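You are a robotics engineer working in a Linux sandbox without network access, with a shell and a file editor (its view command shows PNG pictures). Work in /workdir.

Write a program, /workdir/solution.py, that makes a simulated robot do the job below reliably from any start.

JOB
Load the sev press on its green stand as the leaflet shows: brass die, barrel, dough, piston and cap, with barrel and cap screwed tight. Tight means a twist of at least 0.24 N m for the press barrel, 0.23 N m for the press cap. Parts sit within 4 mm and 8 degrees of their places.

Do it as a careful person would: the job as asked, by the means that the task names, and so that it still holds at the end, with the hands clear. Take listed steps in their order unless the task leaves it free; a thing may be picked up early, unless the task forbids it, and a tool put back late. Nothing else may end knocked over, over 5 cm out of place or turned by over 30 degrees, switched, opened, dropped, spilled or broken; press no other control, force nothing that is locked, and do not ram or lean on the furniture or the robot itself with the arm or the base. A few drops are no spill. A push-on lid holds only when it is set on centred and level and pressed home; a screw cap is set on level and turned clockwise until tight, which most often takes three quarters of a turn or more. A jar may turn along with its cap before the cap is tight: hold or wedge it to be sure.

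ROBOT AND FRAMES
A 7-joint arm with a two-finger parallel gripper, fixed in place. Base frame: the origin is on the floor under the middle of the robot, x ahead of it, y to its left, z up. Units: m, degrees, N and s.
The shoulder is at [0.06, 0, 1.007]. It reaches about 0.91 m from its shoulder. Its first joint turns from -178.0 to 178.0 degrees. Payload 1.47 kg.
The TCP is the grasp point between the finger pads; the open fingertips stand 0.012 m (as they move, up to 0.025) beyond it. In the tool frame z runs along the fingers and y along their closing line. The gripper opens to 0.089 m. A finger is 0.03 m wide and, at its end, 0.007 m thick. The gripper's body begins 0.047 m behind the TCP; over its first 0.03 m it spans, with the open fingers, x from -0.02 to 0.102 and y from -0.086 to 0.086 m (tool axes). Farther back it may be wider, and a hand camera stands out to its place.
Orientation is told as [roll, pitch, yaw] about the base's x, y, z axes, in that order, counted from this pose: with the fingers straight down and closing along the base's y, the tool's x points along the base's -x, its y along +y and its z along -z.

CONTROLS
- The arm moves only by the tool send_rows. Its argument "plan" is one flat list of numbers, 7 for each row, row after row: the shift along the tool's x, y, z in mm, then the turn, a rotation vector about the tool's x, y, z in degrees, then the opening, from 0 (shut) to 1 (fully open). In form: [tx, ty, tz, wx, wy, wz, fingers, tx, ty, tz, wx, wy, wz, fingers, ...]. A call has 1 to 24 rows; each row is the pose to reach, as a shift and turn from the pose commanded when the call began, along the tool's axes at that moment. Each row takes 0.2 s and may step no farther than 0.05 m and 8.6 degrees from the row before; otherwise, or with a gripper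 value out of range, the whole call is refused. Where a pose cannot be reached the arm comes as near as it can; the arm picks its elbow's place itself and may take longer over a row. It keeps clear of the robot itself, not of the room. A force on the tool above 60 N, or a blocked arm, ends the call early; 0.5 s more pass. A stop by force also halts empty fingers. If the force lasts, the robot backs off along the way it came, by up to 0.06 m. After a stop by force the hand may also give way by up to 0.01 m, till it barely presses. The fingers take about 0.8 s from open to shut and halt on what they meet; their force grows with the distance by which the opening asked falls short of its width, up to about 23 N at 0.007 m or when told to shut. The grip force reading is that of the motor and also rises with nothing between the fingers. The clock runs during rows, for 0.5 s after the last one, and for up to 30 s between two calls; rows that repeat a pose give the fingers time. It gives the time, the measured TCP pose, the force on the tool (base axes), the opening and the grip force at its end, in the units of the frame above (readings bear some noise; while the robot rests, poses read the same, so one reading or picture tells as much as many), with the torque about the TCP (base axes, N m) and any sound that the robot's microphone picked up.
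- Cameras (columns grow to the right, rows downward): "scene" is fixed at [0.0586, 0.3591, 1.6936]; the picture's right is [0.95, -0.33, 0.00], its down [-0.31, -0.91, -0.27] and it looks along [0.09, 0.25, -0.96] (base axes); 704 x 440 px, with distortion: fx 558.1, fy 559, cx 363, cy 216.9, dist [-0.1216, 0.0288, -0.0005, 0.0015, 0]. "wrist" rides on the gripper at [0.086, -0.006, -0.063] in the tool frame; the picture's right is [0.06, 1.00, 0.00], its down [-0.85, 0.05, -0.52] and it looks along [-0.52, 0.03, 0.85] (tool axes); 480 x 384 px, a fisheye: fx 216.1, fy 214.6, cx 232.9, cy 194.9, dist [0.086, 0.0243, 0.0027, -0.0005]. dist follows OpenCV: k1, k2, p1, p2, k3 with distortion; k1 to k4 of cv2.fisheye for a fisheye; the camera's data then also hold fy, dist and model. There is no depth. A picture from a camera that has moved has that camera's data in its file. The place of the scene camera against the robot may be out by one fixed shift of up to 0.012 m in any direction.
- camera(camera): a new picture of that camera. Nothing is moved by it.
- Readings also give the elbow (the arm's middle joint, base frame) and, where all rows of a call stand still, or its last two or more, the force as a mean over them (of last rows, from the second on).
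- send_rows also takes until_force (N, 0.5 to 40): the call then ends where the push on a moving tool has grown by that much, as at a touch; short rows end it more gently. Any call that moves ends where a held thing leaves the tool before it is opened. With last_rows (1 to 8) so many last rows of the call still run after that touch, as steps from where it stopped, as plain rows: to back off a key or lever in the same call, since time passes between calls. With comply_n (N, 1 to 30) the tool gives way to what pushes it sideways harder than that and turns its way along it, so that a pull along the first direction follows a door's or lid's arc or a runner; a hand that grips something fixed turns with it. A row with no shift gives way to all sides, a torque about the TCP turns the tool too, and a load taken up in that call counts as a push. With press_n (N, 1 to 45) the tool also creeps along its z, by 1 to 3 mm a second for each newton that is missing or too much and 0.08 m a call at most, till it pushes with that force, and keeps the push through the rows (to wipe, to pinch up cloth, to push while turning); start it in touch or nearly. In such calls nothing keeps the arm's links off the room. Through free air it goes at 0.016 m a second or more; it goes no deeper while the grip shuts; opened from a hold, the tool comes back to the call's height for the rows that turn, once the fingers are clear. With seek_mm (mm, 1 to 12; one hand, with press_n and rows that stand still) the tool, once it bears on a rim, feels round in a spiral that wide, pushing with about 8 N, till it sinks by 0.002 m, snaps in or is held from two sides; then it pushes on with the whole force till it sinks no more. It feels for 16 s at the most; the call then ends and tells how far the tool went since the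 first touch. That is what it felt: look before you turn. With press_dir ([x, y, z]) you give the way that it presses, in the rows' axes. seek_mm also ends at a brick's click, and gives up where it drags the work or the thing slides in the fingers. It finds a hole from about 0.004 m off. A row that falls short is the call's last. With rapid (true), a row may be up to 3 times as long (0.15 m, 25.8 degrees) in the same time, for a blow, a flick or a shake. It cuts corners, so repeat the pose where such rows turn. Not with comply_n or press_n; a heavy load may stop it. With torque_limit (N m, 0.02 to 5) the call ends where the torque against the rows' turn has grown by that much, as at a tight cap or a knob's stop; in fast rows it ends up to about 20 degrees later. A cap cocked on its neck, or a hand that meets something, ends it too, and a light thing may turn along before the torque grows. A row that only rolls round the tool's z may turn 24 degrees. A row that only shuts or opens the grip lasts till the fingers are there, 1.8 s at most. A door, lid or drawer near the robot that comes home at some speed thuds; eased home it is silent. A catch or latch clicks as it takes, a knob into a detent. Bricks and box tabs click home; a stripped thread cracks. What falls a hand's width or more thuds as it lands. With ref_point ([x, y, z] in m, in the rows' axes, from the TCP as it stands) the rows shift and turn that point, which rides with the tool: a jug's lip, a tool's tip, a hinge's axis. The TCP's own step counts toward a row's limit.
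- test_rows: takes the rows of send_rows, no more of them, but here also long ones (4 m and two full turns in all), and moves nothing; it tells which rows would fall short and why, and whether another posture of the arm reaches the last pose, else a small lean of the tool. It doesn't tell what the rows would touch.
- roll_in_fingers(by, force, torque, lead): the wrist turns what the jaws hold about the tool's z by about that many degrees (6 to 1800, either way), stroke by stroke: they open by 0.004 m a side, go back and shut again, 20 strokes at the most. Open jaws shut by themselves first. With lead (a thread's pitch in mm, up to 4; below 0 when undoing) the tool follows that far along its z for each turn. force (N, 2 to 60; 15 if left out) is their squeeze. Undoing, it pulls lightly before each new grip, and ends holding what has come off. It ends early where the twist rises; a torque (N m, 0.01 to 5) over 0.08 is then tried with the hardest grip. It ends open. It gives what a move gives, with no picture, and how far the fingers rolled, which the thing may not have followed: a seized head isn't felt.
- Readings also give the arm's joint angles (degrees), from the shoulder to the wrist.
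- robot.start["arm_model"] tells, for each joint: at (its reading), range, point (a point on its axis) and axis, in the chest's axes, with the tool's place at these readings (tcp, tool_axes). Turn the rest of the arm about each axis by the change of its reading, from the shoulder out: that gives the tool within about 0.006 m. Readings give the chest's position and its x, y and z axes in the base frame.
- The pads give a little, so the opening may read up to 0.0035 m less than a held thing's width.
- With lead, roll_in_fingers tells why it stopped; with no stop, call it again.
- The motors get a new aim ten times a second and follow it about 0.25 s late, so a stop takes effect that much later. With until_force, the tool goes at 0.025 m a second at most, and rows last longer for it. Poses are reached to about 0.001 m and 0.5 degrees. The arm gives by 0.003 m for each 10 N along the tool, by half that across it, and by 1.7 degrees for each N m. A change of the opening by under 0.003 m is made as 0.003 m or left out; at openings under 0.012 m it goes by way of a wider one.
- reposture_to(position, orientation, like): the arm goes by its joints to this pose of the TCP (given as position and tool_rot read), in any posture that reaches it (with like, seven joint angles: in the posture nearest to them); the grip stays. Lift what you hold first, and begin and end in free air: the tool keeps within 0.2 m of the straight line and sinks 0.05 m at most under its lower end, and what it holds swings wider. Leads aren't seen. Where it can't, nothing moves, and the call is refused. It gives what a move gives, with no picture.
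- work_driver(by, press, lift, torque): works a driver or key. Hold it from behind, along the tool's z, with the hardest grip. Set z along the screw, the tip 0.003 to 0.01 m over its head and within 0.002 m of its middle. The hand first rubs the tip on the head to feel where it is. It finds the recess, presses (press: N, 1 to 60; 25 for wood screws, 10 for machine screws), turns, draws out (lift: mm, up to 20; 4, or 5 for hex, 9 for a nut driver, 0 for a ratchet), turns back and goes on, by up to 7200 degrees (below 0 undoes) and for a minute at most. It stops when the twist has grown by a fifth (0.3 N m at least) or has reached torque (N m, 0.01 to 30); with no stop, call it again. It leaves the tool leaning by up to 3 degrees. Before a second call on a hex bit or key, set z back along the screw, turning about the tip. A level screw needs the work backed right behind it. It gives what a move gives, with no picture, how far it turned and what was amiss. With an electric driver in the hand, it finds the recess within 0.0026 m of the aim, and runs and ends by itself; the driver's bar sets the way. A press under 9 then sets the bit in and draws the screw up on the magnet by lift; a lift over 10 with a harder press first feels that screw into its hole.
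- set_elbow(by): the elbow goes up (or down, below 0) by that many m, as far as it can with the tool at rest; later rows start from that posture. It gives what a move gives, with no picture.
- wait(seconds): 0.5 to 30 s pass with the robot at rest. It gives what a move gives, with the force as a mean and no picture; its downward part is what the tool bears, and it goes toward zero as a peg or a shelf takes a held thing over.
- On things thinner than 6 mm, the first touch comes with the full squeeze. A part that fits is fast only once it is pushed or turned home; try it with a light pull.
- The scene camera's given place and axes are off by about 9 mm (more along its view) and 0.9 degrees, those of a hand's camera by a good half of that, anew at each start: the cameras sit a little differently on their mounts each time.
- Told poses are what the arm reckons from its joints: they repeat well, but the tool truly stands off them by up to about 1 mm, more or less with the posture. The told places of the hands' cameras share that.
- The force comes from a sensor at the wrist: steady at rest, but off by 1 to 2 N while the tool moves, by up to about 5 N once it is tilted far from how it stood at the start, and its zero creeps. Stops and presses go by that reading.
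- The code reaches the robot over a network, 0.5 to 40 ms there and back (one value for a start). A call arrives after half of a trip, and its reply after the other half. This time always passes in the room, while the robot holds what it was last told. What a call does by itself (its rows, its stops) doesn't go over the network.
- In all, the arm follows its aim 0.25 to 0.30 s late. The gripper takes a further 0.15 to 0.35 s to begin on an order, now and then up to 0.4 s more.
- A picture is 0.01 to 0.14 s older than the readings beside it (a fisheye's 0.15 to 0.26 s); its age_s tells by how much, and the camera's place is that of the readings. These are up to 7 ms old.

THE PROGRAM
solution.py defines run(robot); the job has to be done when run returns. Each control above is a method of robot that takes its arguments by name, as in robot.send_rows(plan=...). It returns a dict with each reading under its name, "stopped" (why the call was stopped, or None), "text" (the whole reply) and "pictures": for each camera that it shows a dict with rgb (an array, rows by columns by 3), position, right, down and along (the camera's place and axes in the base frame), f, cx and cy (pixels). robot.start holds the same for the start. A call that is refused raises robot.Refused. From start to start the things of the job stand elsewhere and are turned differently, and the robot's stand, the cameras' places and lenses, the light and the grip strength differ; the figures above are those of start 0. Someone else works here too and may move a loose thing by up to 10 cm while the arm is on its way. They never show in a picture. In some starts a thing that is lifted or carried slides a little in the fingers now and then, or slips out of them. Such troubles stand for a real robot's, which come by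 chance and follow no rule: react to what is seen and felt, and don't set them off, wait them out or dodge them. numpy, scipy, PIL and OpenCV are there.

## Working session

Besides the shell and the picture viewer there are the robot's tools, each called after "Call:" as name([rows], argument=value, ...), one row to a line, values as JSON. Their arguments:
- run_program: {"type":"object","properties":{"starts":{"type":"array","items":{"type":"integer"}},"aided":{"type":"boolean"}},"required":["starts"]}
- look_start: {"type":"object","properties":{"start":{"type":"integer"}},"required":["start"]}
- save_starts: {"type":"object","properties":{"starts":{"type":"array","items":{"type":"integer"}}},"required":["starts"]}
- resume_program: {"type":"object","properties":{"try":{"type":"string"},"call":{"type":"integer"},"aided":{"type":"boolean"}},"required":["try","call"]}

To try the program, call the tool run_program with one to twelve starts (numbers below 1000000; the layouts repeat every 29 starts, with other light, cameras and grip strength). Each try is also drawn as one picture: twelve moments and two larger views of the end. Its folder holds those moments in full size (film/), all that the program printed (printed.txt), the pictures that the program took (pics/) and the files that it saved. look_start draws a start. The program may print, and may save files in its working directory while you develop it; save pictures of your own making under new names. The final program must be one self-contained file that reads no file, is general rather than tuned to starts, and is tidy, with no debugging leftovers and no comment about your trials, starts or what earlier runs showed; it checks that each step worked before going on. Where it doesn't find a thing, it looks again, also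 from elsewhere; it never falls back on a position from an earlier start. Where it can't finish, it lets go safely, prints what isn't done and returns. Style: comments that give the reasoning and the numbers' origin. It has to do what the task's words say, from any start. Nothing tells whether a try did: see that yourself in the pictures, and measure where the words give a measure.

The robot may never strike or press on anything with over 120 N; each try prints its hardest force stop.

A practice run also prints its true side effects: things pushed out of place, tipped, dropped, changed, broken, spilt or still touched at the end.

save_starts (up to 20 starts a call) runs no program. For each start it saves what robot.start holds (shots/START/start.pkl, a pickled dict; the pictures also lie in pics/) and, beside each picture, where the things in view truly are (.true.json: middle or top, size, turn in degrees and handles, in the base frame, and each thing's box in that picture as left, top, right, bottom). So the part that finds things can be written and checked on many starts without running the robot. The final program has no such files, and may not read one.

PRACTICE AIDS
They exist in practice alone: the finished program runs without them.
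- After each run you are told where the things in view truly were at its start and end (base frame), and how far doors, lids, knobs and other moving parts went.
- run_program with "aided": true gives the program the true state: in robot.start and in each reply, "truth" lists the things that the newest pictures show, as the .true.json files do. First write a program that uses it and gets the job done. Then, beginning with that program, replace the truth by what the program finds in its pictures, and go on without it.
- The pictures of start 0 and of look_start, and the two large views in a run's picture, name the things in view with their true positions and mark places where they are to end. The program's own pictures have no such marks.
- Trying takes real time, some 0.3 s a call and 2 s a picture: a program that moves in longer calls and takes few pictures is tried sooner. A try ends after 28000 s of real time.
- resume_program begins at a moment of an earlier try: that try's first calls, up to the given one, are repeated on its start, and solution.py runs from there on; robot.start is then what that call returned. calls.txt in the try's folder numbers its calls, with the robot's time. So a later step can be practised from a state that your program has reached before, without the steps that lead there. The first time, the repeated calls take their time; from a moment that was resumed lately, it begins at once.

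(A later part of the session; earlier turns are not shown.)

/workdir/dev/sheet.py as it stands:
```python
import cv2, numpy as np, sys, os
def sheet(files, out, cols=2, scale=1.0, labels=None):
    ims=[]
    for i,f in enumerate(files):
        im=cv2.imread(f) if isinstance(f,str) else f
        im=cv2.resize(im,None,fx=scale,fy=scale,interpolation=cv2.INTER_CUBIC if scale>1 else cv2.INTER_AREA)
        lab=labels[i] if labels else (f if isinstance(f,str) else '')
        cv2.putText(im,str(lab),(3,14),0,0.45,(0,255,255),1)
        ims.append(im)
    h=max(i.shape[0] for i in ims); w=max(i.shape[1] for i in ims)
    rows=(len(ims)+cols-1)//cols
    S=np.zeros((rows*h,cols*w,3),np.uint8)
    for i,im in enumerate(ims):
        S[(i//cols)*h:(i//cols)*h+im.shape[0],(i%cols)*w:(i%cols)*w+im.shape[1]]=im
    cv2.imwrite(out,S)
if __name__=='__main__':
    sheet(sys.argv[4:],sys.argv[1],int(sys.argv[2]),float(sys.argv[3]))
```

View /workdir/pics/a.png

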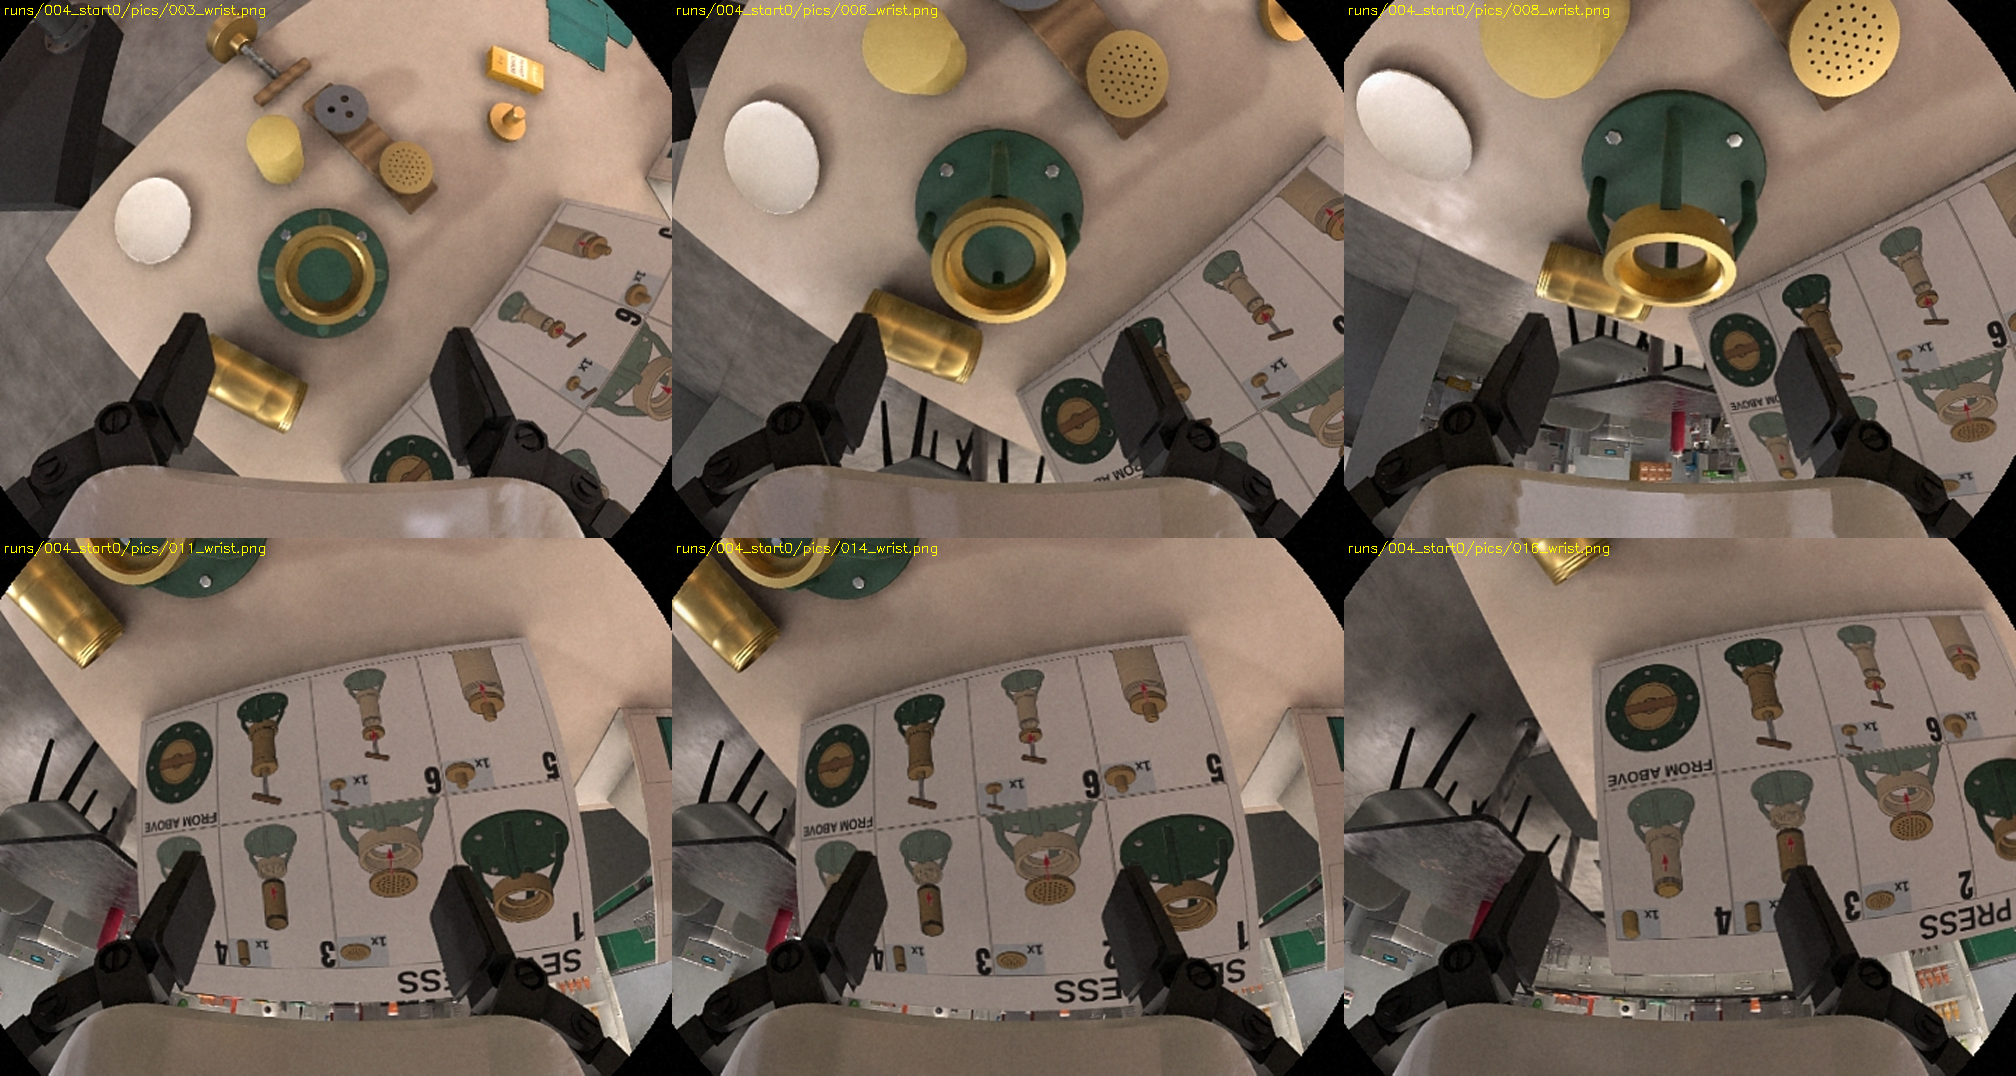

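```bash
cd /workdir; python3 -c "
import sys; sys.path.insert(0,'dev')
from sheet import *
d='runs/004_start0/pics/'
ims=[cv2.imread(d+'%03d_wrist.png'%i) for i in (20,22,26,28,32,36)]
sheet(ims,'pics/b.png',3,1.3)
"
```

```text
(no output)
```

View /workdir/pics/b.png

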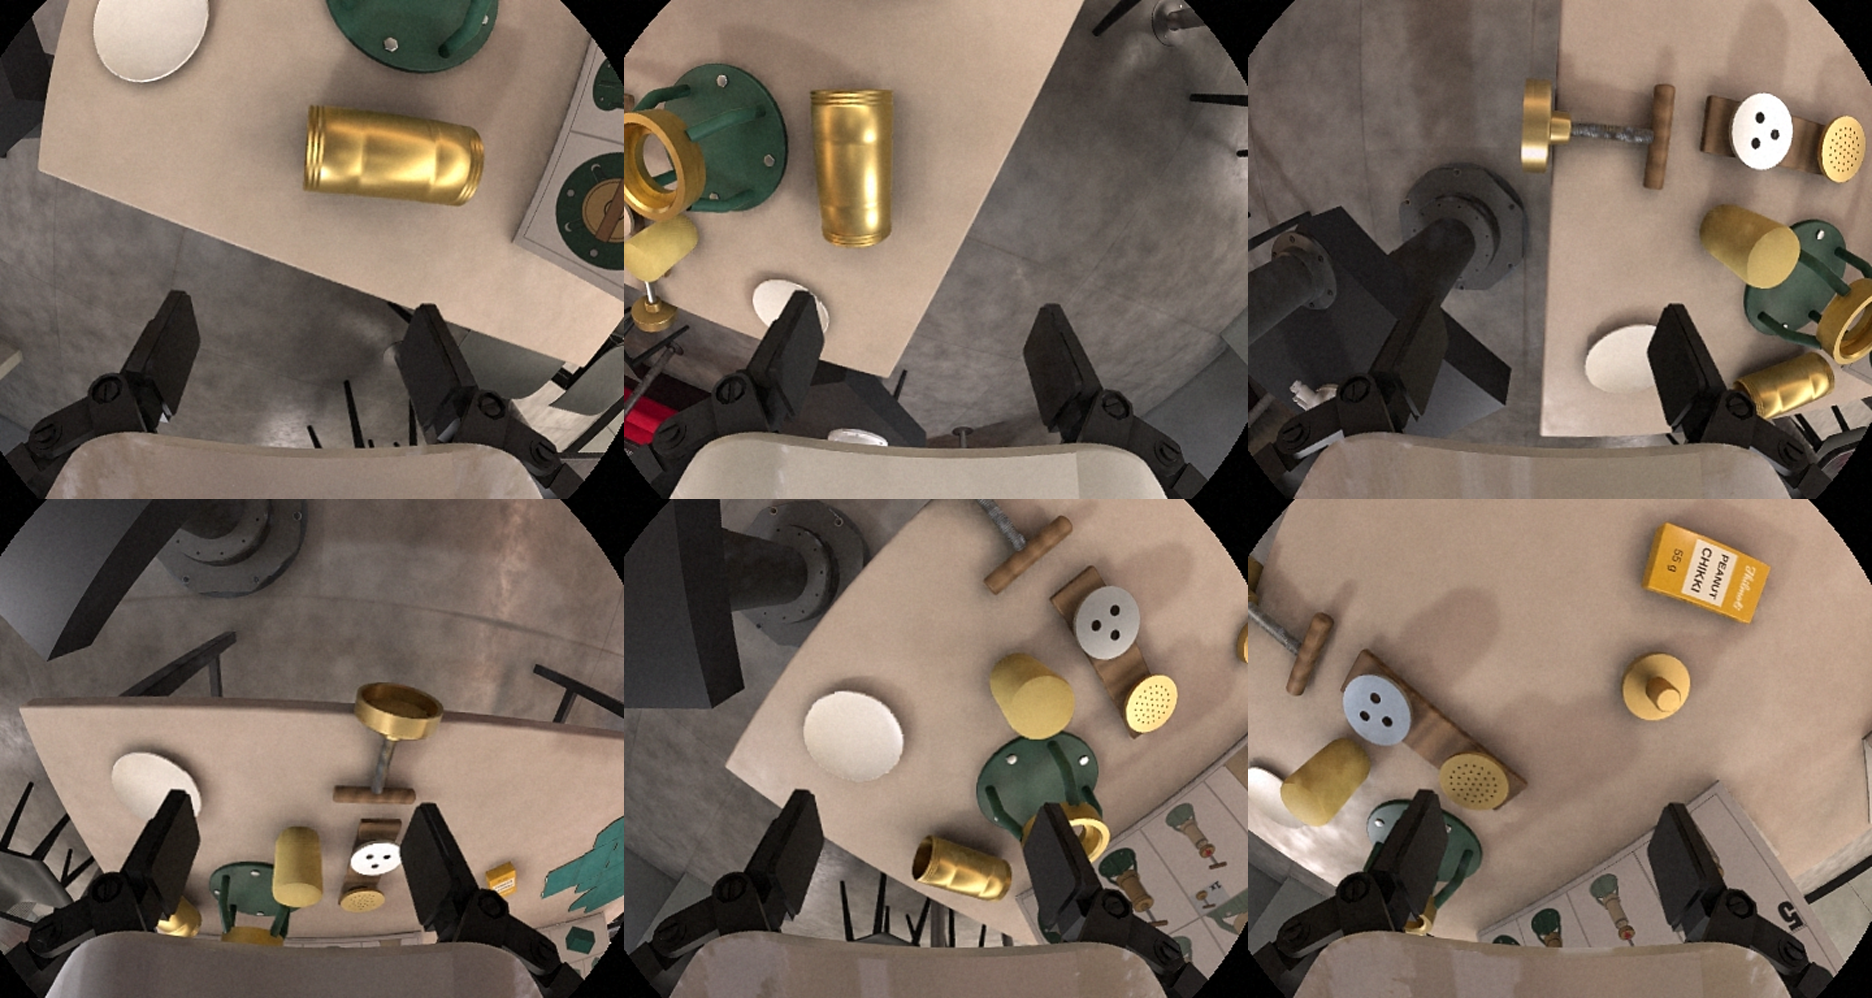

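```bash
cd /workdir; pip list 2>/dev/null | head -30 | tr '\n' ';' | tr -s ' '; cat > dev/v0.py <<'E'
import numpy as np, cv2
from scipy.spatial.transform import Rotation as Rot
from scipy import ndimage
class View:
    def __init__(s, c):
        s.c=c; s.rgb=np.asarray(c['rgb'],np.float32)
        s.p0=np.array(c['position'],float); s.A0=Rot.from_matrix(np.array([c['right'],c['down'],c['along']],float)).as_matrix()
        s.fish=c['model']=='fisheye'; s.k=np.array(c['dist'],float); s.mount(np.zeros(6))
    def mount(s,m):
        s.p=s.p0+m[:3]@s.A0; s.A=Rot.from_rotvec(m[3:]).as_matrix()@s.A0
    def project(s,P):
        q=(P-s.p)@s.A.T; x,y,z=q[...,0],q[...,1],q[...,2]; k=s.k
        if s.fish:
            r=np.hypot(x,y)+1e-12; t=np.arctan2(r,z); t2=t*t
            g=t*(1+t2*(k[0]+t2*(k[1]+t2*(k[2]+t2*k[3]))))/r; g=np.where(t>1.4,1e3/r,g); u,v=x*g,y*g
        else:
            z=np.maximum(z,1e-3); x,y=x/z,y/z; r2=np.minimum(x*x+y*y,1.5); g=1+r2*(k[0]+r2*(k[1]+r2*k[4]))
            u=x*g+2*k[2]*x*y+k[3]*(r2+2*x*x); v=y*g+k[2]*(r2+2*y*y)+2*k[3]*x*y
        return np.stack([s.c['cx']+s.c['f']*u,s.c['cy']+s.c['fy']*v],-1)
    def ortho(s,cx,cy,z,half,res,img=None):
        g=np.arange(-half,half+res/2,res); X,Y=np.meshgrid(cx+g,cy-g)
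        uv=s.project(np.stack([X,Y,np.full_like(X,z)],-1)).astype(np.float32)
        return cv2.remap(s.rgb if img is None else img,uv[...,0],uv[...,1],cv2.INTER_LINEAR),X,Y
def ann(r0,r1,res):
    n=int(r1/res)+1; g=np.arange(-n,n+1)*res; r=np.hypot(*np.meshgrid(g,g)); k=((r>=r0)&(r<=r1)).astype(np.float32); return k/k.sum()
def stand_cands(v):
    L=np.log(cv2.GaussianBlur(v.rgb,(0,0),0.8)+6); lit=v.rgb.max(2)>30
    L=L-np.median((L-L.mean(2,keepdims=True))[lit],0)
    green=np.clip((L[...,1]-L[...,0]-0.1)/0.15,0,1); brass=np.clip((L[...,0]-L[...,2]-0.3)/0.3,0,1)
    res=0.004
    G,X,Y=v.ortho(0.06,0,0.75,0.9,res,green); B,_,_=v.ortho(0.06,0,0.825,0.9,res,brass)
    f=lambda I,a,b: cv2.filter2D(I,-1,ann(a,b,res))
    sc=np.clip(f(G,0.0,0.056)-f(G,0.068,0.085),0,1)*np.clip(f(B,0.025,0.034)-0.5*f(B,0,0.014)-0.5*f(B,0.042,0.05),0,1)
    pk=(sc==ndimage.maximum_filter(sc,21))&(sc>0.02)
    o=np.argsort(-sc[pk]); return np.c_[X[pk],Y[pk],sc[pk]][o]
E
cat > dev/t0.py <<'E'
import sys,pickle,os; sys.path.insert(0,'dev')
from v0 import *; from sheet import sheet
ims=[];labs=[]
for s in sorted(int(d) for d in os.listdir('shots')):
    st=pickle.load(open(f'shots/{s}/start.pkl','rb')); v=View(st['pictures']['scene']); c=stand_cands(v)
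    print(s,np.round(c[:2],3).tolist(), round(np.hypot(c[0,0]-.06,c[0,1]),3))
    if s<29 or s==45:
        im=v.ortho(c[0,0],c[0,1],0.76,0.33,0.002)[0].astype(np.uint8)[...,::-1].copy()
        a=np.degrees(np.arctan2(c[0,1],c[0,0]-.06)); im=cv2.warpAffine(im,cv2.getRotationMatrix2D((165,165),90-a,1),(331,331))
        ims.append(im[30:]); labs.append(s)
sheet(ims,'pics/a.png',6,1.0,labs)
E
python3 dev/t0.py
```

```text
0 [[0.224, 0.556, 0.617], [0.436, 0.672, 0.051]] 0.58
1 [[0.436, 0.54, 0.47]] 0.658
2 [[0.42, 0.508, 0.209], [0.664, 0.56, 0.027]] 0.623
3 [[0.396, 0.416, 0.305], [0.552, 0.9, 0.055]] 0.535
4 [[0.636, 0.052, 0.532]] 0.578
5 [[0.568, 0.052, 0.384], [0.752, -0.124, 0.036]] 0.511
6 [[0.428, 0.532, 0.561], [0.456, 0.692, 0.024]] 0.647
7 [[0.224, 0.524, 0.439], [0.452, 0.676, 0.023]] 0.549
8 [[0.296, 0.548, 0.347], [0.54, 0.608, 0.029]] 0.597
9 [[0.24, 0.612, 0.438], [0.368, 0.74, 0.021]] 0.638
10 [[0.388, 0.52, 0.402], [0.564, 0.548, 0.037]] 0.615
11 [[0.396, 0.52, 0.602], [0.7, 0.82, 0.091]] 0.619
12 [[0.316, 0.64, 0.588], [0.484, 0.62, 0.038]] 0.689
13 [[0.392, 0.492, 0.525], [0.648, 0.54, 0.045]] 0.594
14 [[0.56, 0.252, 0.418], [0.936, 0.44, 0.033]] 0.56
15 [[0.688, 0.104, 0.654], [0.876, 0.052, 0.033]] 0.637
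17 [[0.544, 0.232, 0.616], [0.96, 0.388, 0.329]] 0.537
18 [[0.576, 0.252, 0.52], [0.96, 0.568, 0.141]] 0.574
19 [[0.256, 0.56, 0.354], [0.536, 0.64, 0.04]] 0.593
20 [[0.588, 0.116, 0.503], [0.808, -0.012, 0.039]] 0.541
21 [[0.22, 0.564, 0.385], [0.496, 0.648, 0.048]] 0.586
22 [[0.292, 0.464, 0.404], [0.388, 0.9, 0.083]] 0.519
23 [[0.392, 0.552, 0.436], [0.544, 0.62, 0.035]] 0.644
24 [[0.368, 0.508, 0.543], [0.448, 0.9, 0.21]] 0.594
25 [[0.364, 0.492, 0.362], [0.56, 0.564, 0.037]] 0.578
26 [[0.416, 0.42, 0.598], [0.76, 0.9, 0.222]] 0.551
27 [[0.372, 0.52, 0.437], [0.624, 0.584, 0.027]] 0.606
28 [[0.224, 0.652, 0.493], [0.38, 0.756, 0.042]] 0.672
29 [[0.24, 0.56, 0.511], [0.456, 0.676, 0.048]] 0.588
30 [[0.44, 0.548, 0.493], [0.548, 0.612, 0.028]] 0.667
31 [[0.416, 0.488, 0.576], [0.644, 0.9, 0.068]] 0.604
32 [[0.376, 0.428, 0.337], [0.536, 0.9, 0.072]] 0.532
33 [[0.664, 0.036, 0.551]] 0.605
34 [[0.552, 0.012, 0.478], [0.96, 0.16, 0.121]] 0.492
35 [[0.448, 0.544, 0.576]] 0.668
36 [[0.216, 0.544, 0.593], [0.44, 0.7, 0.051]] 0.566
37 [[0.288, 0.552, 0.43], [0.544, 0.62, 0.031]] 0.597
43 [[0.552, 0.236, 0.249], [0.96, 0.5, 0.071]] 0.546
45 [[0.42, 0.48, 0.396], [0.476, 0.9, 0.056]] 0.6
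```

View /workdir/pics/a.png

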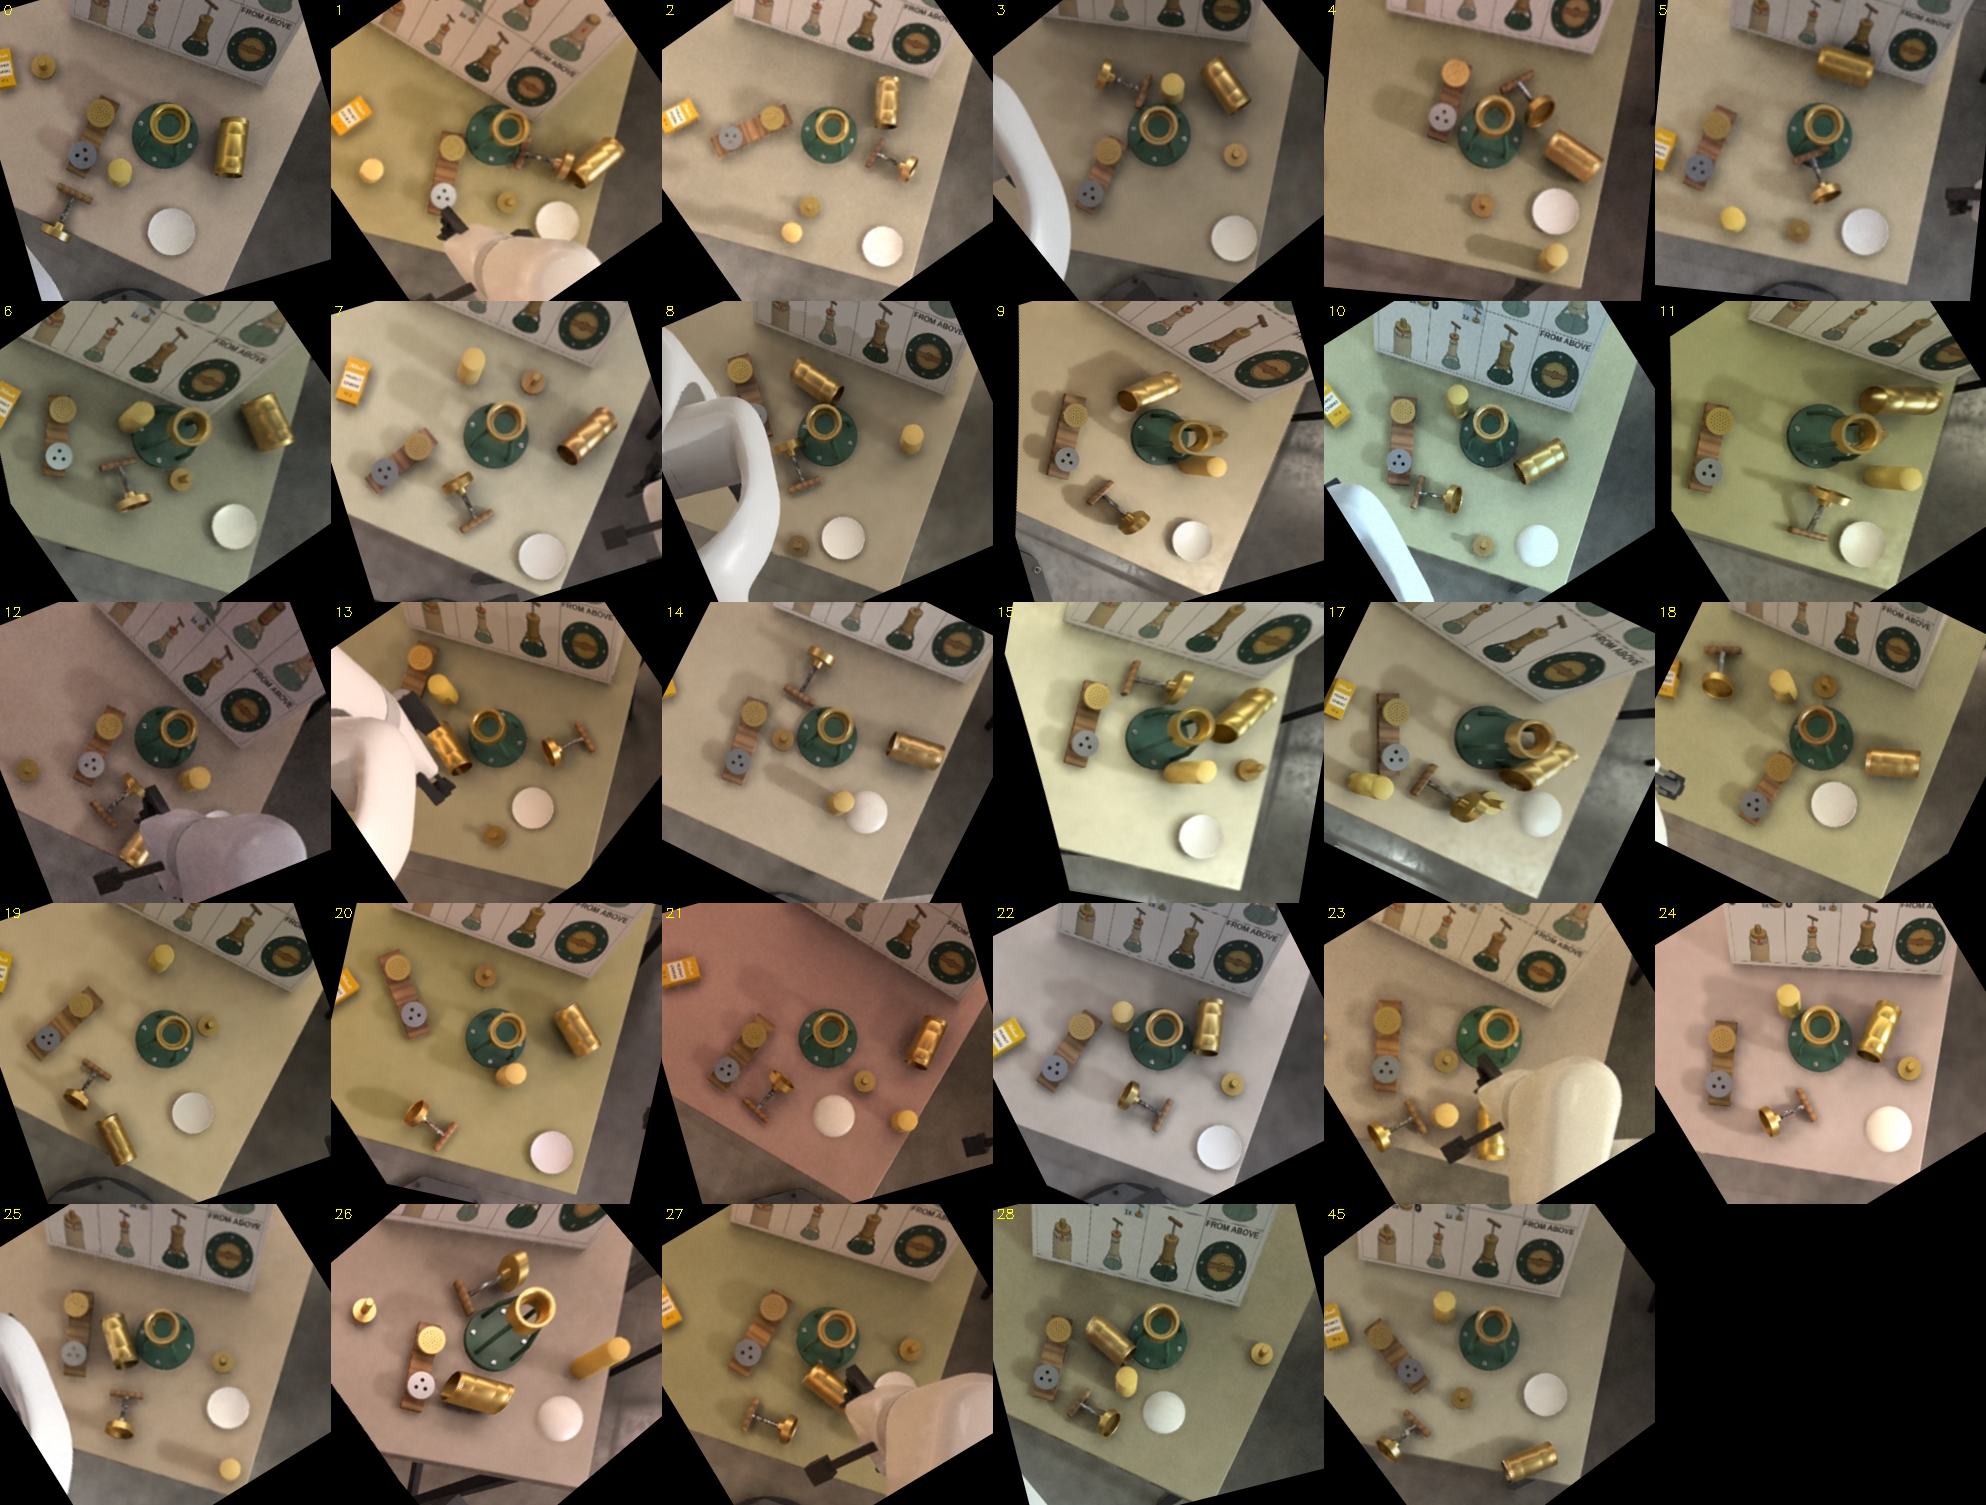

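```bash
cd /workdir; cat > dev/base1.py <<'E'
import numpy as np, cv2, pickle, time
from scipy.spatial.transform import Rotation as Rot
R0 = np.diag([-1.0, 1.0, -1.0]); SH=np.array([0.06,0,0]); UP=np.array([0,0,1.]); OPEN=0.0888
def rot(axis, deg):
    a=np.asarray(axis,float); return Rot.from_rotvec(a/np.linalg.norm(a)*np.radians(deg)).as_matrix()
def from_rpy(rpy): return Rot.from_euler('xyz', rpy, degrees=True).as_matrix() @ R0
def to_rpy(R): return Rot.from_matrix(R @ R0).as_euler('xyz', degrees=True)
def bearing(p): return np.degrees(np.arctan2(p[1],p[0]-0.06))
def heading(a): return np.array([np.cos(np.radians(a)),np.sin(np.radians(a)),0])
def wrap(a): return (a+180)%360-180
def attitude(az, lean=0, toward=0):
    return rot(heading(toward-90),lean)@rot(UP,az-180)@R0
def split(R):
    c=np.cross(-UP,R[:,2]); n=np.linalg.norm(c); w=c/max(n,1e-9)*np.arctan2(n,-R[2,2])
    x=Rot.from_rotvec(-w).apply(R[:,0]); return w,np.degrees(np.arctan2(x[1],x[0]))
class Arm:
    def __init__(s, robot):
        s.r=robot; s.take(robot.start); s.g=min(1,s.last['grip_width']/OPEN); s.log=[]
    def take(s, o):
        s.last=o; s.p=np.array(o['position'],float); s.R=from_rpy(o['tool_rot']); s.w=o['grip_width']; s.f=np.array(o['wrist_force']); return o
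    def rows(s, poses):
        out=[]
        for p,R,g in poses:
            out+=list(s.R.T@(p-s.p)*1000)+list(Rot.from_matrix(s.R.T@R).as_rotvec(degrees=True))+[g]
        return [float(v) for v in out]
    def send(s, poses, **kw):
        o=s.take(s.r.send_rows(plan=s.rows(poses), **kw)); s.g=poses[-1][2]; return o
    def path(s,p,R,g,step,turn):
        w0,a0=split(s.R); w1,a1=split(R); b0,b1=bearing(s.p),bearing(p)
        j7=s.last['joint angles'][6]
        a0=b0-j7+wrap(a0-b0+j7); a1=b1+wrap(a1-b1)
        if abs(wrap(a1-a0))<20: a1=a0+wrap(a1-a0)
        n=max(1,int(np.ceil(max(np.linalg.norm(p-s.p)/step,(abs(a1-a0)+np.degrees(np.linalg.norm(w1-w0)))/turn))))
        return [(s.p+(p-s.p)*t, Rot.from_rotvec(w0+(w1-w0)*t).as_matrix()@rot(UP,a0+(a1-a0)*t-180)@R0, g) for t in np.arange(1,n+1)/n]
    def move(s, p=None, R=None, w=None, step=0.04, turn=8, hold=0, **kw):
        p=s.p if p is None else np.array(p,float); R=s.R if R is None else R; g=s.g if w is None else min(1,w/OPEN)
        for _ in range(6):
            ps=s.path(p,R,g,step,turn); ps+=ps[-1:]*hold
            o=s.send(ps[:24],**kw)
            if o['stopped']: print('STOP',o['stopped']); break
            if len(ps)<=24: break
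        if np.linalg.norm(s.p-p)>0.005 and not kw: print('SHORT',np.round(p,3),s.p,o['joint angles'])
        return o
    def exact(s,p,R=None,**kw):
        R=s.R if R is None else R
        s.move(p,R,**kw); return s.move(p,R,hold=2)
    def grip(s,w,hold=0,**kw): return s.send([(s.p,s.R,min(1,w/OPEN))]*(1+hold),**kw)
    def pic(s,tag='',cam='wrist'):
        o=s.r.camera(camera=cam); c=dict(o['pictures'][cam]); c['tag']=tag; c['tp']=s.p.copy(); c['tR']=s.R.copy(); c['w']=s.w; c['truth']=o.get('truth'); s.log.append(c); return o
    def save(s): pickle.dump(s.log,open('views.pkl','wb'))
    def say(s,t=''):
        o=s.last; print(t,o['position'],o['tool_rot'],'F',o['wrist_force'],'T',o['torque'],'w',o['grip_width'],o['gripper_force'],o['stopped'] or '', {k:v for k,v in o.items() if k not in KN} or '')
KN={'position','tool_rot','wrist_force','torque','grip_width','gripper_force','stopped','text','t','joint angles','elbow','chest position','chest axes','pictures','truth','arm_model',"joints allow a turn about the tool's z of"}
E
cat dev/base1.py dev/v0.py > solution.py; cat >> solution.py <<'E'
def run(robot):
    a=Arm(robot)
    c=stand_cands(View(robot.start['pictures']['scene']))[0]; S=np.array([c[0],c[1],0.745]); b=bearing(S); u=heading(b); v=heading(b+90)
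    sc=dict(robot.start['pictures']['scene']); sc.update(tag='scene',truth=robot.start.get('truth'),S=S); a.log.append(sc)
    a.move([*a.p[:2],max(a.p[2],1.06)])
    for k in (-0.12,0.03,0.18):
        a.move(S-0.08*u+k*v+0.31*UP,attitude(b,25,b),hold=3); a.pic('over')
    for k in (-140,-84,-28,28,84,140):
        a.move(S+0.16*UP,attitude(b+k),hold=3); a.pic('ring')
    a.move(S+0.15*UP-0.03*heading(b+70),attitude(b+70,28,b+70),hold=3); a.pic('lean')
    a.move(S+0.15*UP-0.03*heading(b-70),attitude(b-70,28,b-70),hold=3); a.pic('lean')
    T={}
    for c in a.log:
        for t in c['truth'] or []: T[t['name']]=t
    for n in ['brass sev die','press barrel','gram flour dough','press piston','press cap']:
        if n not in T: continue
        P=np.array(T[n]['centre']); P[2]=0.745; bb=bearing(P)
        for k in (-55,55):
            a.move(P+0.15*UP-0.05*heading(bb),attitude(bb+k,20,bb),hold=3); a.pic(n)
    print(robot.test_rows(plan=[0,0,0,0,0,0,1, 300,0,0,0,0,0,1, 0,0,0,0,0,300,1]))
    a.save()
E
```

```text
(no output)
```

Call:
run_program(starts=[0,1,2,5,6,11,12,13,14,15,21,25], aided=true)

```text
start 0: the program ran to its end; ended at 79 s after 45 calls; force stops 0; side effects: none; picture: runs/005_start0/film.png
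truly, at the start (base frame, m): brass sev die middle [0.12, 0.636, 0.767], turned 32.0 degrees; gram flour dough middle [0.119, 0.51, 0.781], turned -71.0 degrees; press piston middle [0.039, 0.764, 0.762], turned 93.0 degrees; press barrel middle [0.344, 0.493, 0.773], turned -114.0 degrees; press cap middle [-0.007, 0.47, 0.755], turned 137.0 degrees; steel gathiya die middle [0.061, 0.568, 0.767], turned 47.0 degrees; die rest middle [0.092, 0.602, 0.755], turned -43.0 degrees; dough saucer middle [0.185, 0.371, 0.749], turned 72.0 degrees
truly, at the end (base frame, m): brass sev die middle [0.12, 0.636, 0.767], turned 32.0 degrees; gram flour dough middle [0.119, 0.51, 0.781], turned -71.0 degrees; press piston middle [0.039, 0.764, 0.762], turned 93.0 degrees; press barrel middle [0.344, 0.493, 0.773], turned -114.0 degrees; press cap middle [-0.007, 0.47, 0.755], turned 137.0 degrees; steel gathiya die middle [0.061, 0.568, 0.767], turned 47.0 degrees; dough saucer middle [0.185, 0.371, 0.749], turned 72.0 degrees; die rest middle [0.092, 0.602, 0.755], turned -43.0 degrees; peanut chikki bar middle [-0.039, 0.784, 0.753], turned -8.0 degrees
truly, parts that move: teal mailer right inner wall turns from 90 (shut) to 0 (open) degrees: 0 at the start, 0 to 0 on the way, 0 at the end; teal mailer right wall top turns from 90 (shut) to 0 (open) degrees: 0 at the start, 0 to 0 on the way, 0 at the end; teal mailer right front ear turns from 90 (shut) to 0 (open) degrees: -0 at the start, -0 to -0 on the way, -0 at the end; teal mailer right outer wall turns from 90 (shut) to 0 (open) degrees: -0 at the start, -0 to -0 on the way, -0 at the end; teal mailer right back ear turns from 90 (shut) to 0 (open) degrees: 0 at the start, 0 to 0 on the way, 0 at the end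; teal mailer front wall turns from 90 (shut) to 0 (open) degrees: 0 at the start, 0 to 0 on the way, 0 at the end
{'stopped': None, 'text': "would fall short: row 3 (row 3: the arm would meet the robot's body; short by 0.065 m and 65.0 degrees; another posture of the arm reaches the last pose)", 'would fall short': "row 3 (row 3: the arm would meet the robot's body; short by 0.065 m and 65.0 degrees; another posture of the arm reaches the last pose)", 'truth': [{'name': 'brass sev die', 'centre': [0.12, 0.636, 0.767], 'size': [0.055, 0.055, 0.004], 'yaw': 32.0, 'tilt': 0, 'foot_top_z': [0.765, 0.77]}, {'name': 'gram flour dough', 'centre': [0.119, 0.51, 0.781], 'size': [0.046, 0.045, 0.071], 'yaw': -71.0, 'tilt': 0, 'foot_top_z': [0.745, 0.816]}, {'name': 'press piston', 'centre': [0.039, 0.764, 0.762], 'size': [0.048, 0.048, 0.033], 'yaw': 93.0, 'tilt': 0, 'foot_top_z': [0.745, 0.778]}, {'name': 'press barrel', 'centre': [0.344, 0.493, 0.773], 'size': [0.056, 0.056, 0.108], 'yaw': -114.0, 'tilt': 90, 'foot_top_z': [0.745, 0.801]}, {'name': 'press cap', 'centre': [-0.007, 0.47, 0.755], 'size': [0.076, 0.064, 0.104], 'yaw': 137.0, 'tilt': 93, 'foot_top_z': [0.72, 0.79]}, {'name': 'steel gathiya die', 'centre': [0.061, 0.568, 0.767], 'size': [0.055, 0.055, 0.004], 'yaw': 47.0, 'tilt': 0, 'foot_top_z': [0.765, 0.77]}, {'name': 'dough saucer', 'centre': [0.185, 0.371, 0.749], 'size': [0.095, 0.09, 0.009], 'yaw': 72.0, 'tilt': 0, 'foot_top_z': [0.745, 0.754]}, {'name': 'die rest', 'centre': [0.092, 0.602, 0.755], 'size': [0.043, 0.167, 0.02], 'yaw': -43.0, 'tilt': 0, 'foot_top_z': [0.745, 0.765]}, {'name': 'peanut chikki bar', 'centre': [-0.039, 0.784, 0.753], 'size': [0.039, 0.075, 0.016], 'yaw': -8.0, 'tilt': 0, 'foot_top_z': [0.745, 0.761]}], 'pictures': {}}

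start 1: the program ran to its end; ended at 80 s after 45 calls; force stops 0; side effects: none; picture: runs/005_start1/film.png
truly, at the start (base frame, m): brass sev die middle [0.337, 0.567, 0.769], turned -140.0 degrees; gram flour dough middle [0.175, 0.622, 0.78], turned 167.0 degrees; press piston middle [0.37, 0.411, 0.762], turned -169.0 degrees; press barrel middle [0.552, 0.378, 0.773], turned 6.0 degrees; press cap middle [0.476, 0.444, 0.768], turned -142.0 degrees; steel gathiya die middle [0.267, 0.499, 0.769], turned 44.0 degrees; die rest middle [0.3, 0.532, 0.756], turned -46.0 degrees; dough saucer middle [0.43, 0.317, 0.75], turned 74.0 degrees; peanut chikki bar middle [0.206, 0.74, 0.755], turned -89.0 degrees
truly, at the end (base frame, m): brass sev die middle [0.337, 0.567, 0.769], turned -140.0 degrees; gram flour dough middle [0.175, 0.622, 0.78], turned 167.0 degrees; press piston middle [0.37, 0.411, 0.762], turned -169.0 degrees; press barrel middle [0.552, 0.378, 0.773], turned 6.0 degrees; press cap middle [0.476, 0.444, 0.768], turned -142.0 degrees; dough saucer middle [0.43, 0.317, 0.75], turned 74.0 degrees; steel gathiya die middle [0.267, 0.499, 0.769], turned 44.0 degrees; die rest middle [0.3, 0.532, 0.756], turned -46.0 degrees; leaflet middle [0.516, 0.74, 0.879], turned -66.0 degrees; peanut chikki bar middle [0.206, 0.74, 0.755], turned -89.0 degrees
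truly, parts that move: teal mailer right inner wall turns from 90 (shut) to 0 (open) degrees: 0 at the start, 0 to 0 on the way, 0 at the end; teal mailer right wall top turns from 90 (shut) to 0 (open) degrees: 0 at the start, 0 to 0 on the way, 0 at the end; teal mailer right back ear turns from 90 (shut) to 0 (open) degrees: 0 at the start, 0 to 0 on the way, 0 at the end; teal mailer right lid wing turns from 90 (shut) to 0 (open) degrees: 0 at the start, 0 to 0 on the way, 0 at the end; teal mailer right outer wall turns from 90 (shut) to 0 (open) degrees: -0 at the start, -0 to -0 on the way, -0 at the end; teal mailer right front ear turns from 90 (shut) to 0 (open) degrees: -0 at the start, -0 to -0 on the way, -0 at the end
{'stopped': None, 'text': "would fall short: row 3 (row 3: the arm would meet the robot's body; short by 0.034 m and 35.0 degrees; another posture of the arm reaches the last pose)", 'would fall short': "row 3 (row 3: the arm would meet the robot's body; short by 0.034 m and 35.0 degrees; another posture of the arm reaches the last pose)", 'truth': [{'name': 'brass sev die', 'centre': [0.337, 0.567, 0.769], 'size': [0.052, 0.052, 0.004], 'yaw': -140.0, 'tilt': 0, 'foot_top_z': [0.767, 0.771]}, {'name': 'gram flour dough', 'centre': [0.175, 0.622, 0.78], 'size': [0.043, 0.042, 0.067], 'yaw': 167.0, 'tilt': 0, 'foot_top_z': [0.746, 0.813]}, {'name': 'press piston', 'centre': [0.37, 0.411, 0.762], 'size': [0.045, 0.045, 0.031], 'yaw': -169.0, 'tilt': 0, 'foot_top_z': [0.746, 0.778]}, {'name': 'press barrel', 'centre': [0.552, 0.378, 0.773], 'size': [0.053, 0.053, 0.101], 'yaw': 6.0, 'tilt': 90, 'foot_top_z': [0.746, 0.799]}, {'name': 'press cap', 'centre': [0.476, 0.444, 0.768], 'size': [0.071, 0.06, 0.097], 'yaw': -142.0, 'tilt': 102, 'foot_top_z':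 [0.723, 0.813]}, {'name': 'dough saucer', 'centre': [0.43, 0.317, 0.75], 'size': [0.089, 0.085, 0.008], 'yaw': 74.0, 'tilt': 0, 'foot_top_z': [0.746, 0.754]}, {'name': 'steel gathiya die', 'centre': [0.267, 0.499, 0.769], 'size': [0.052, 0.052, 0.004], 'yaw': 44.0, 'tilt': 0, 'foot_top_z': [0.767, 0.771]}, {'name': 'die rest', 'centre': [0.3, 0.532, 0.756], 'size': [0.045, 0.174, 0.02], 'yaw': -46.0, 'tilt': 0, 'foot_top_z': [0.746, 0.767]}, {'name': 'leaflet', 'centre': [0.516, 0.74, 0.879], 'size': [0.42, 0.193, 0.265], 'yaw': -66.0, 'tilt': 0, 'foot_top_z': [0.746, 1.012]}, {'name': 'peanut chikki bar', 'centre': [0.206, 0.74, 0.755], 'size': [0.043, 0.081, 0.017], 'yaw': -89.0, 'tilt': 0, 'foot_top_z': [0.746, 0.764]}], 'pictures': {}}

start 2: the program ran to its end; ended at 78 s after 45 calls; force stops 0; side effects: none; picture: runs/005_start2/film.png
truly, at the start (base frame, m): brass sev die middle [0.328, 0.593, 0.775], turned 170.0 degrees; gram flour dough middle [0.227, 0.385, 0.783], turned 159.0 degrees; press piston middle [0.289, 0.407, 0.767], turned 65.0 degrees; press barrel middle [0.53, 0.486, 0.777], turned 51.0 degrees; press cap middle [0.474, 0.387, 0.77], turned -155.0 degrees; dough saucer middle [0.363, 0.257, 0.757], turned 20.0 degrees
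truly, at the end (base frame, m): brass sev die middle [0.328, 0.593, 0.775], turned 170.0 degrees; gram flour dough middle [0.227, 0.385, 0.783], turned 159.0 degrees; press piston middle [0.289, 0.407, 0.767], turned 65.0 degrees; press barrel middle [0.53, 0.486, 0.777], turned 51.0 degrees; press cap middle [0.474, 0.387, 0.77], turned -155.0 degrees; dough saucer middle [0.363, 0.257, 0.757], turned 20.0 degrees; die rest middle [0.282, 0.601, 0.763], turned -100.0 degrees; steel gathiya die middle [0.238, 0.609, 0.775], turned -10.0 degrees; leaflet middle [0.588, 0.701, 0.886], turned -53.0 degrees
truly, parts that move: teal mailer right inner wall turns from 90 (shut) to 0 (open) degrees: 0 at the start, 0 to 0 on the way, 0 at the end; teal mailer right wall top turns from 90 (shut) to 0 (open) degrees: 0 at the start, 0 to 0 on the way, 0 at the end; teal mailer right back ear turns from 90 (shut) to 0 (open) degrees: 0 at the start, 0 to 0 on the way, 0 at the end
{'stopped': None, 'text': "would fall short: row 3 (row 3: the arm would meet the robot's body; short by 0.036 m and 36.0 degrees; another posture of the arm reaches the last pose)", 'would fall short': "row 3 (row 3: the arm would meet the robot's body; short by 0.036 m and 36.0 degrees; another posture of the arm reaches the last pose)", 'truth': [{'name': 'brass sev die', 'centre': [0.328, 0.593, 0.775], 'size': [0.047, 0.047, 0.004], 'yaw': 170.0, 'tilt': 0, 'foot_top_z': [0.773, 0.777]}, {'name': 'gram flour dough', 'centre': [0.227, 0.385, 0.783], 'size': [0.04, 0.039, 0.061], 'yaw': 159.0, 'tilt': 0, 'foot_top_z': [0.753, 0.814]}, {'name': 'press piston', 'centre': [0.289, 0.407, 0.767], 'size': [0.041, 0.041, 0.029], 'yaw': 65.0, 'tilt': 0, 'foot_top_z': [0.753, 0.782]}, {'name': 'press barrel',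 'centre': [0.53, 0.486, 0.777], 'size': [0.048, 0.048, 0.092], 'yaw': 51.0, 'tilt': 90, 'foot_top_z': [0.753, 0.801]}, {'name': 'press cap', 'centre': [0.474, 0.387, 0.77], 'size': [0.065, 0.055, 0.089], 'yaw': -155.0, 'tilt': 106, 'foot_top_z': [0.731, 0.809]}, {'name': 'dough saucer', 'centre': [0.363, 0.257, 0.757], 'size': [0.081, 0.077, 0.007], 'yaw': 20.0, 'tilt': 0, 'foot_top_z': [0.753, 0.76]}, {'name': 'die rest', 'centre': [0.282, 0.601, 0.763], 'size': [0.043, 0.167, 0.02], 'yaw': -100.0, 'tilt': 0, 'foot_top_z': [0.753, 0.773]}, {'name': 'steel gathiya die', 'centre': [0.238, 0.609, 0.775], 'size': [0.047, 0.047, 0.004], 'yaw': -10.0, 'tilt': 0, 'foot_top_z': [0.773, 0.777]}, {'name': 'leaflet', 'centre': [0.588, 0.701, 0.886], 'size': [0.42, 0.193, 0.265], 'yaw': -53.0, 'tilt': 0, 'foot_top_z': [0.753, 1.018]}], 'pictures': {}}

start 5: the program ran to its end; ended at 83 s after 46 calls; force stops 0; side effects: none; picture: runs/005_start5/film.png
truly, at the start (base frame, m): brass sev die middle [0.571, 0.237, 0.762], turned -38.0 degrees; gram flour dough middle [0.386, 0.187, 0.777], turned 81.0 degrees; press piston middle [0.378, 0.056, 0.758], turned 108.0 degrees; press barrel middle [0.711, -0.005, 0.769], turned -11.0 degrees; press cap middle [0.492, 0.028, 0.764], turned 116.0 degrees; dough saucer middle [0.389, -0.078, 0.746], turned -10.0 degrees
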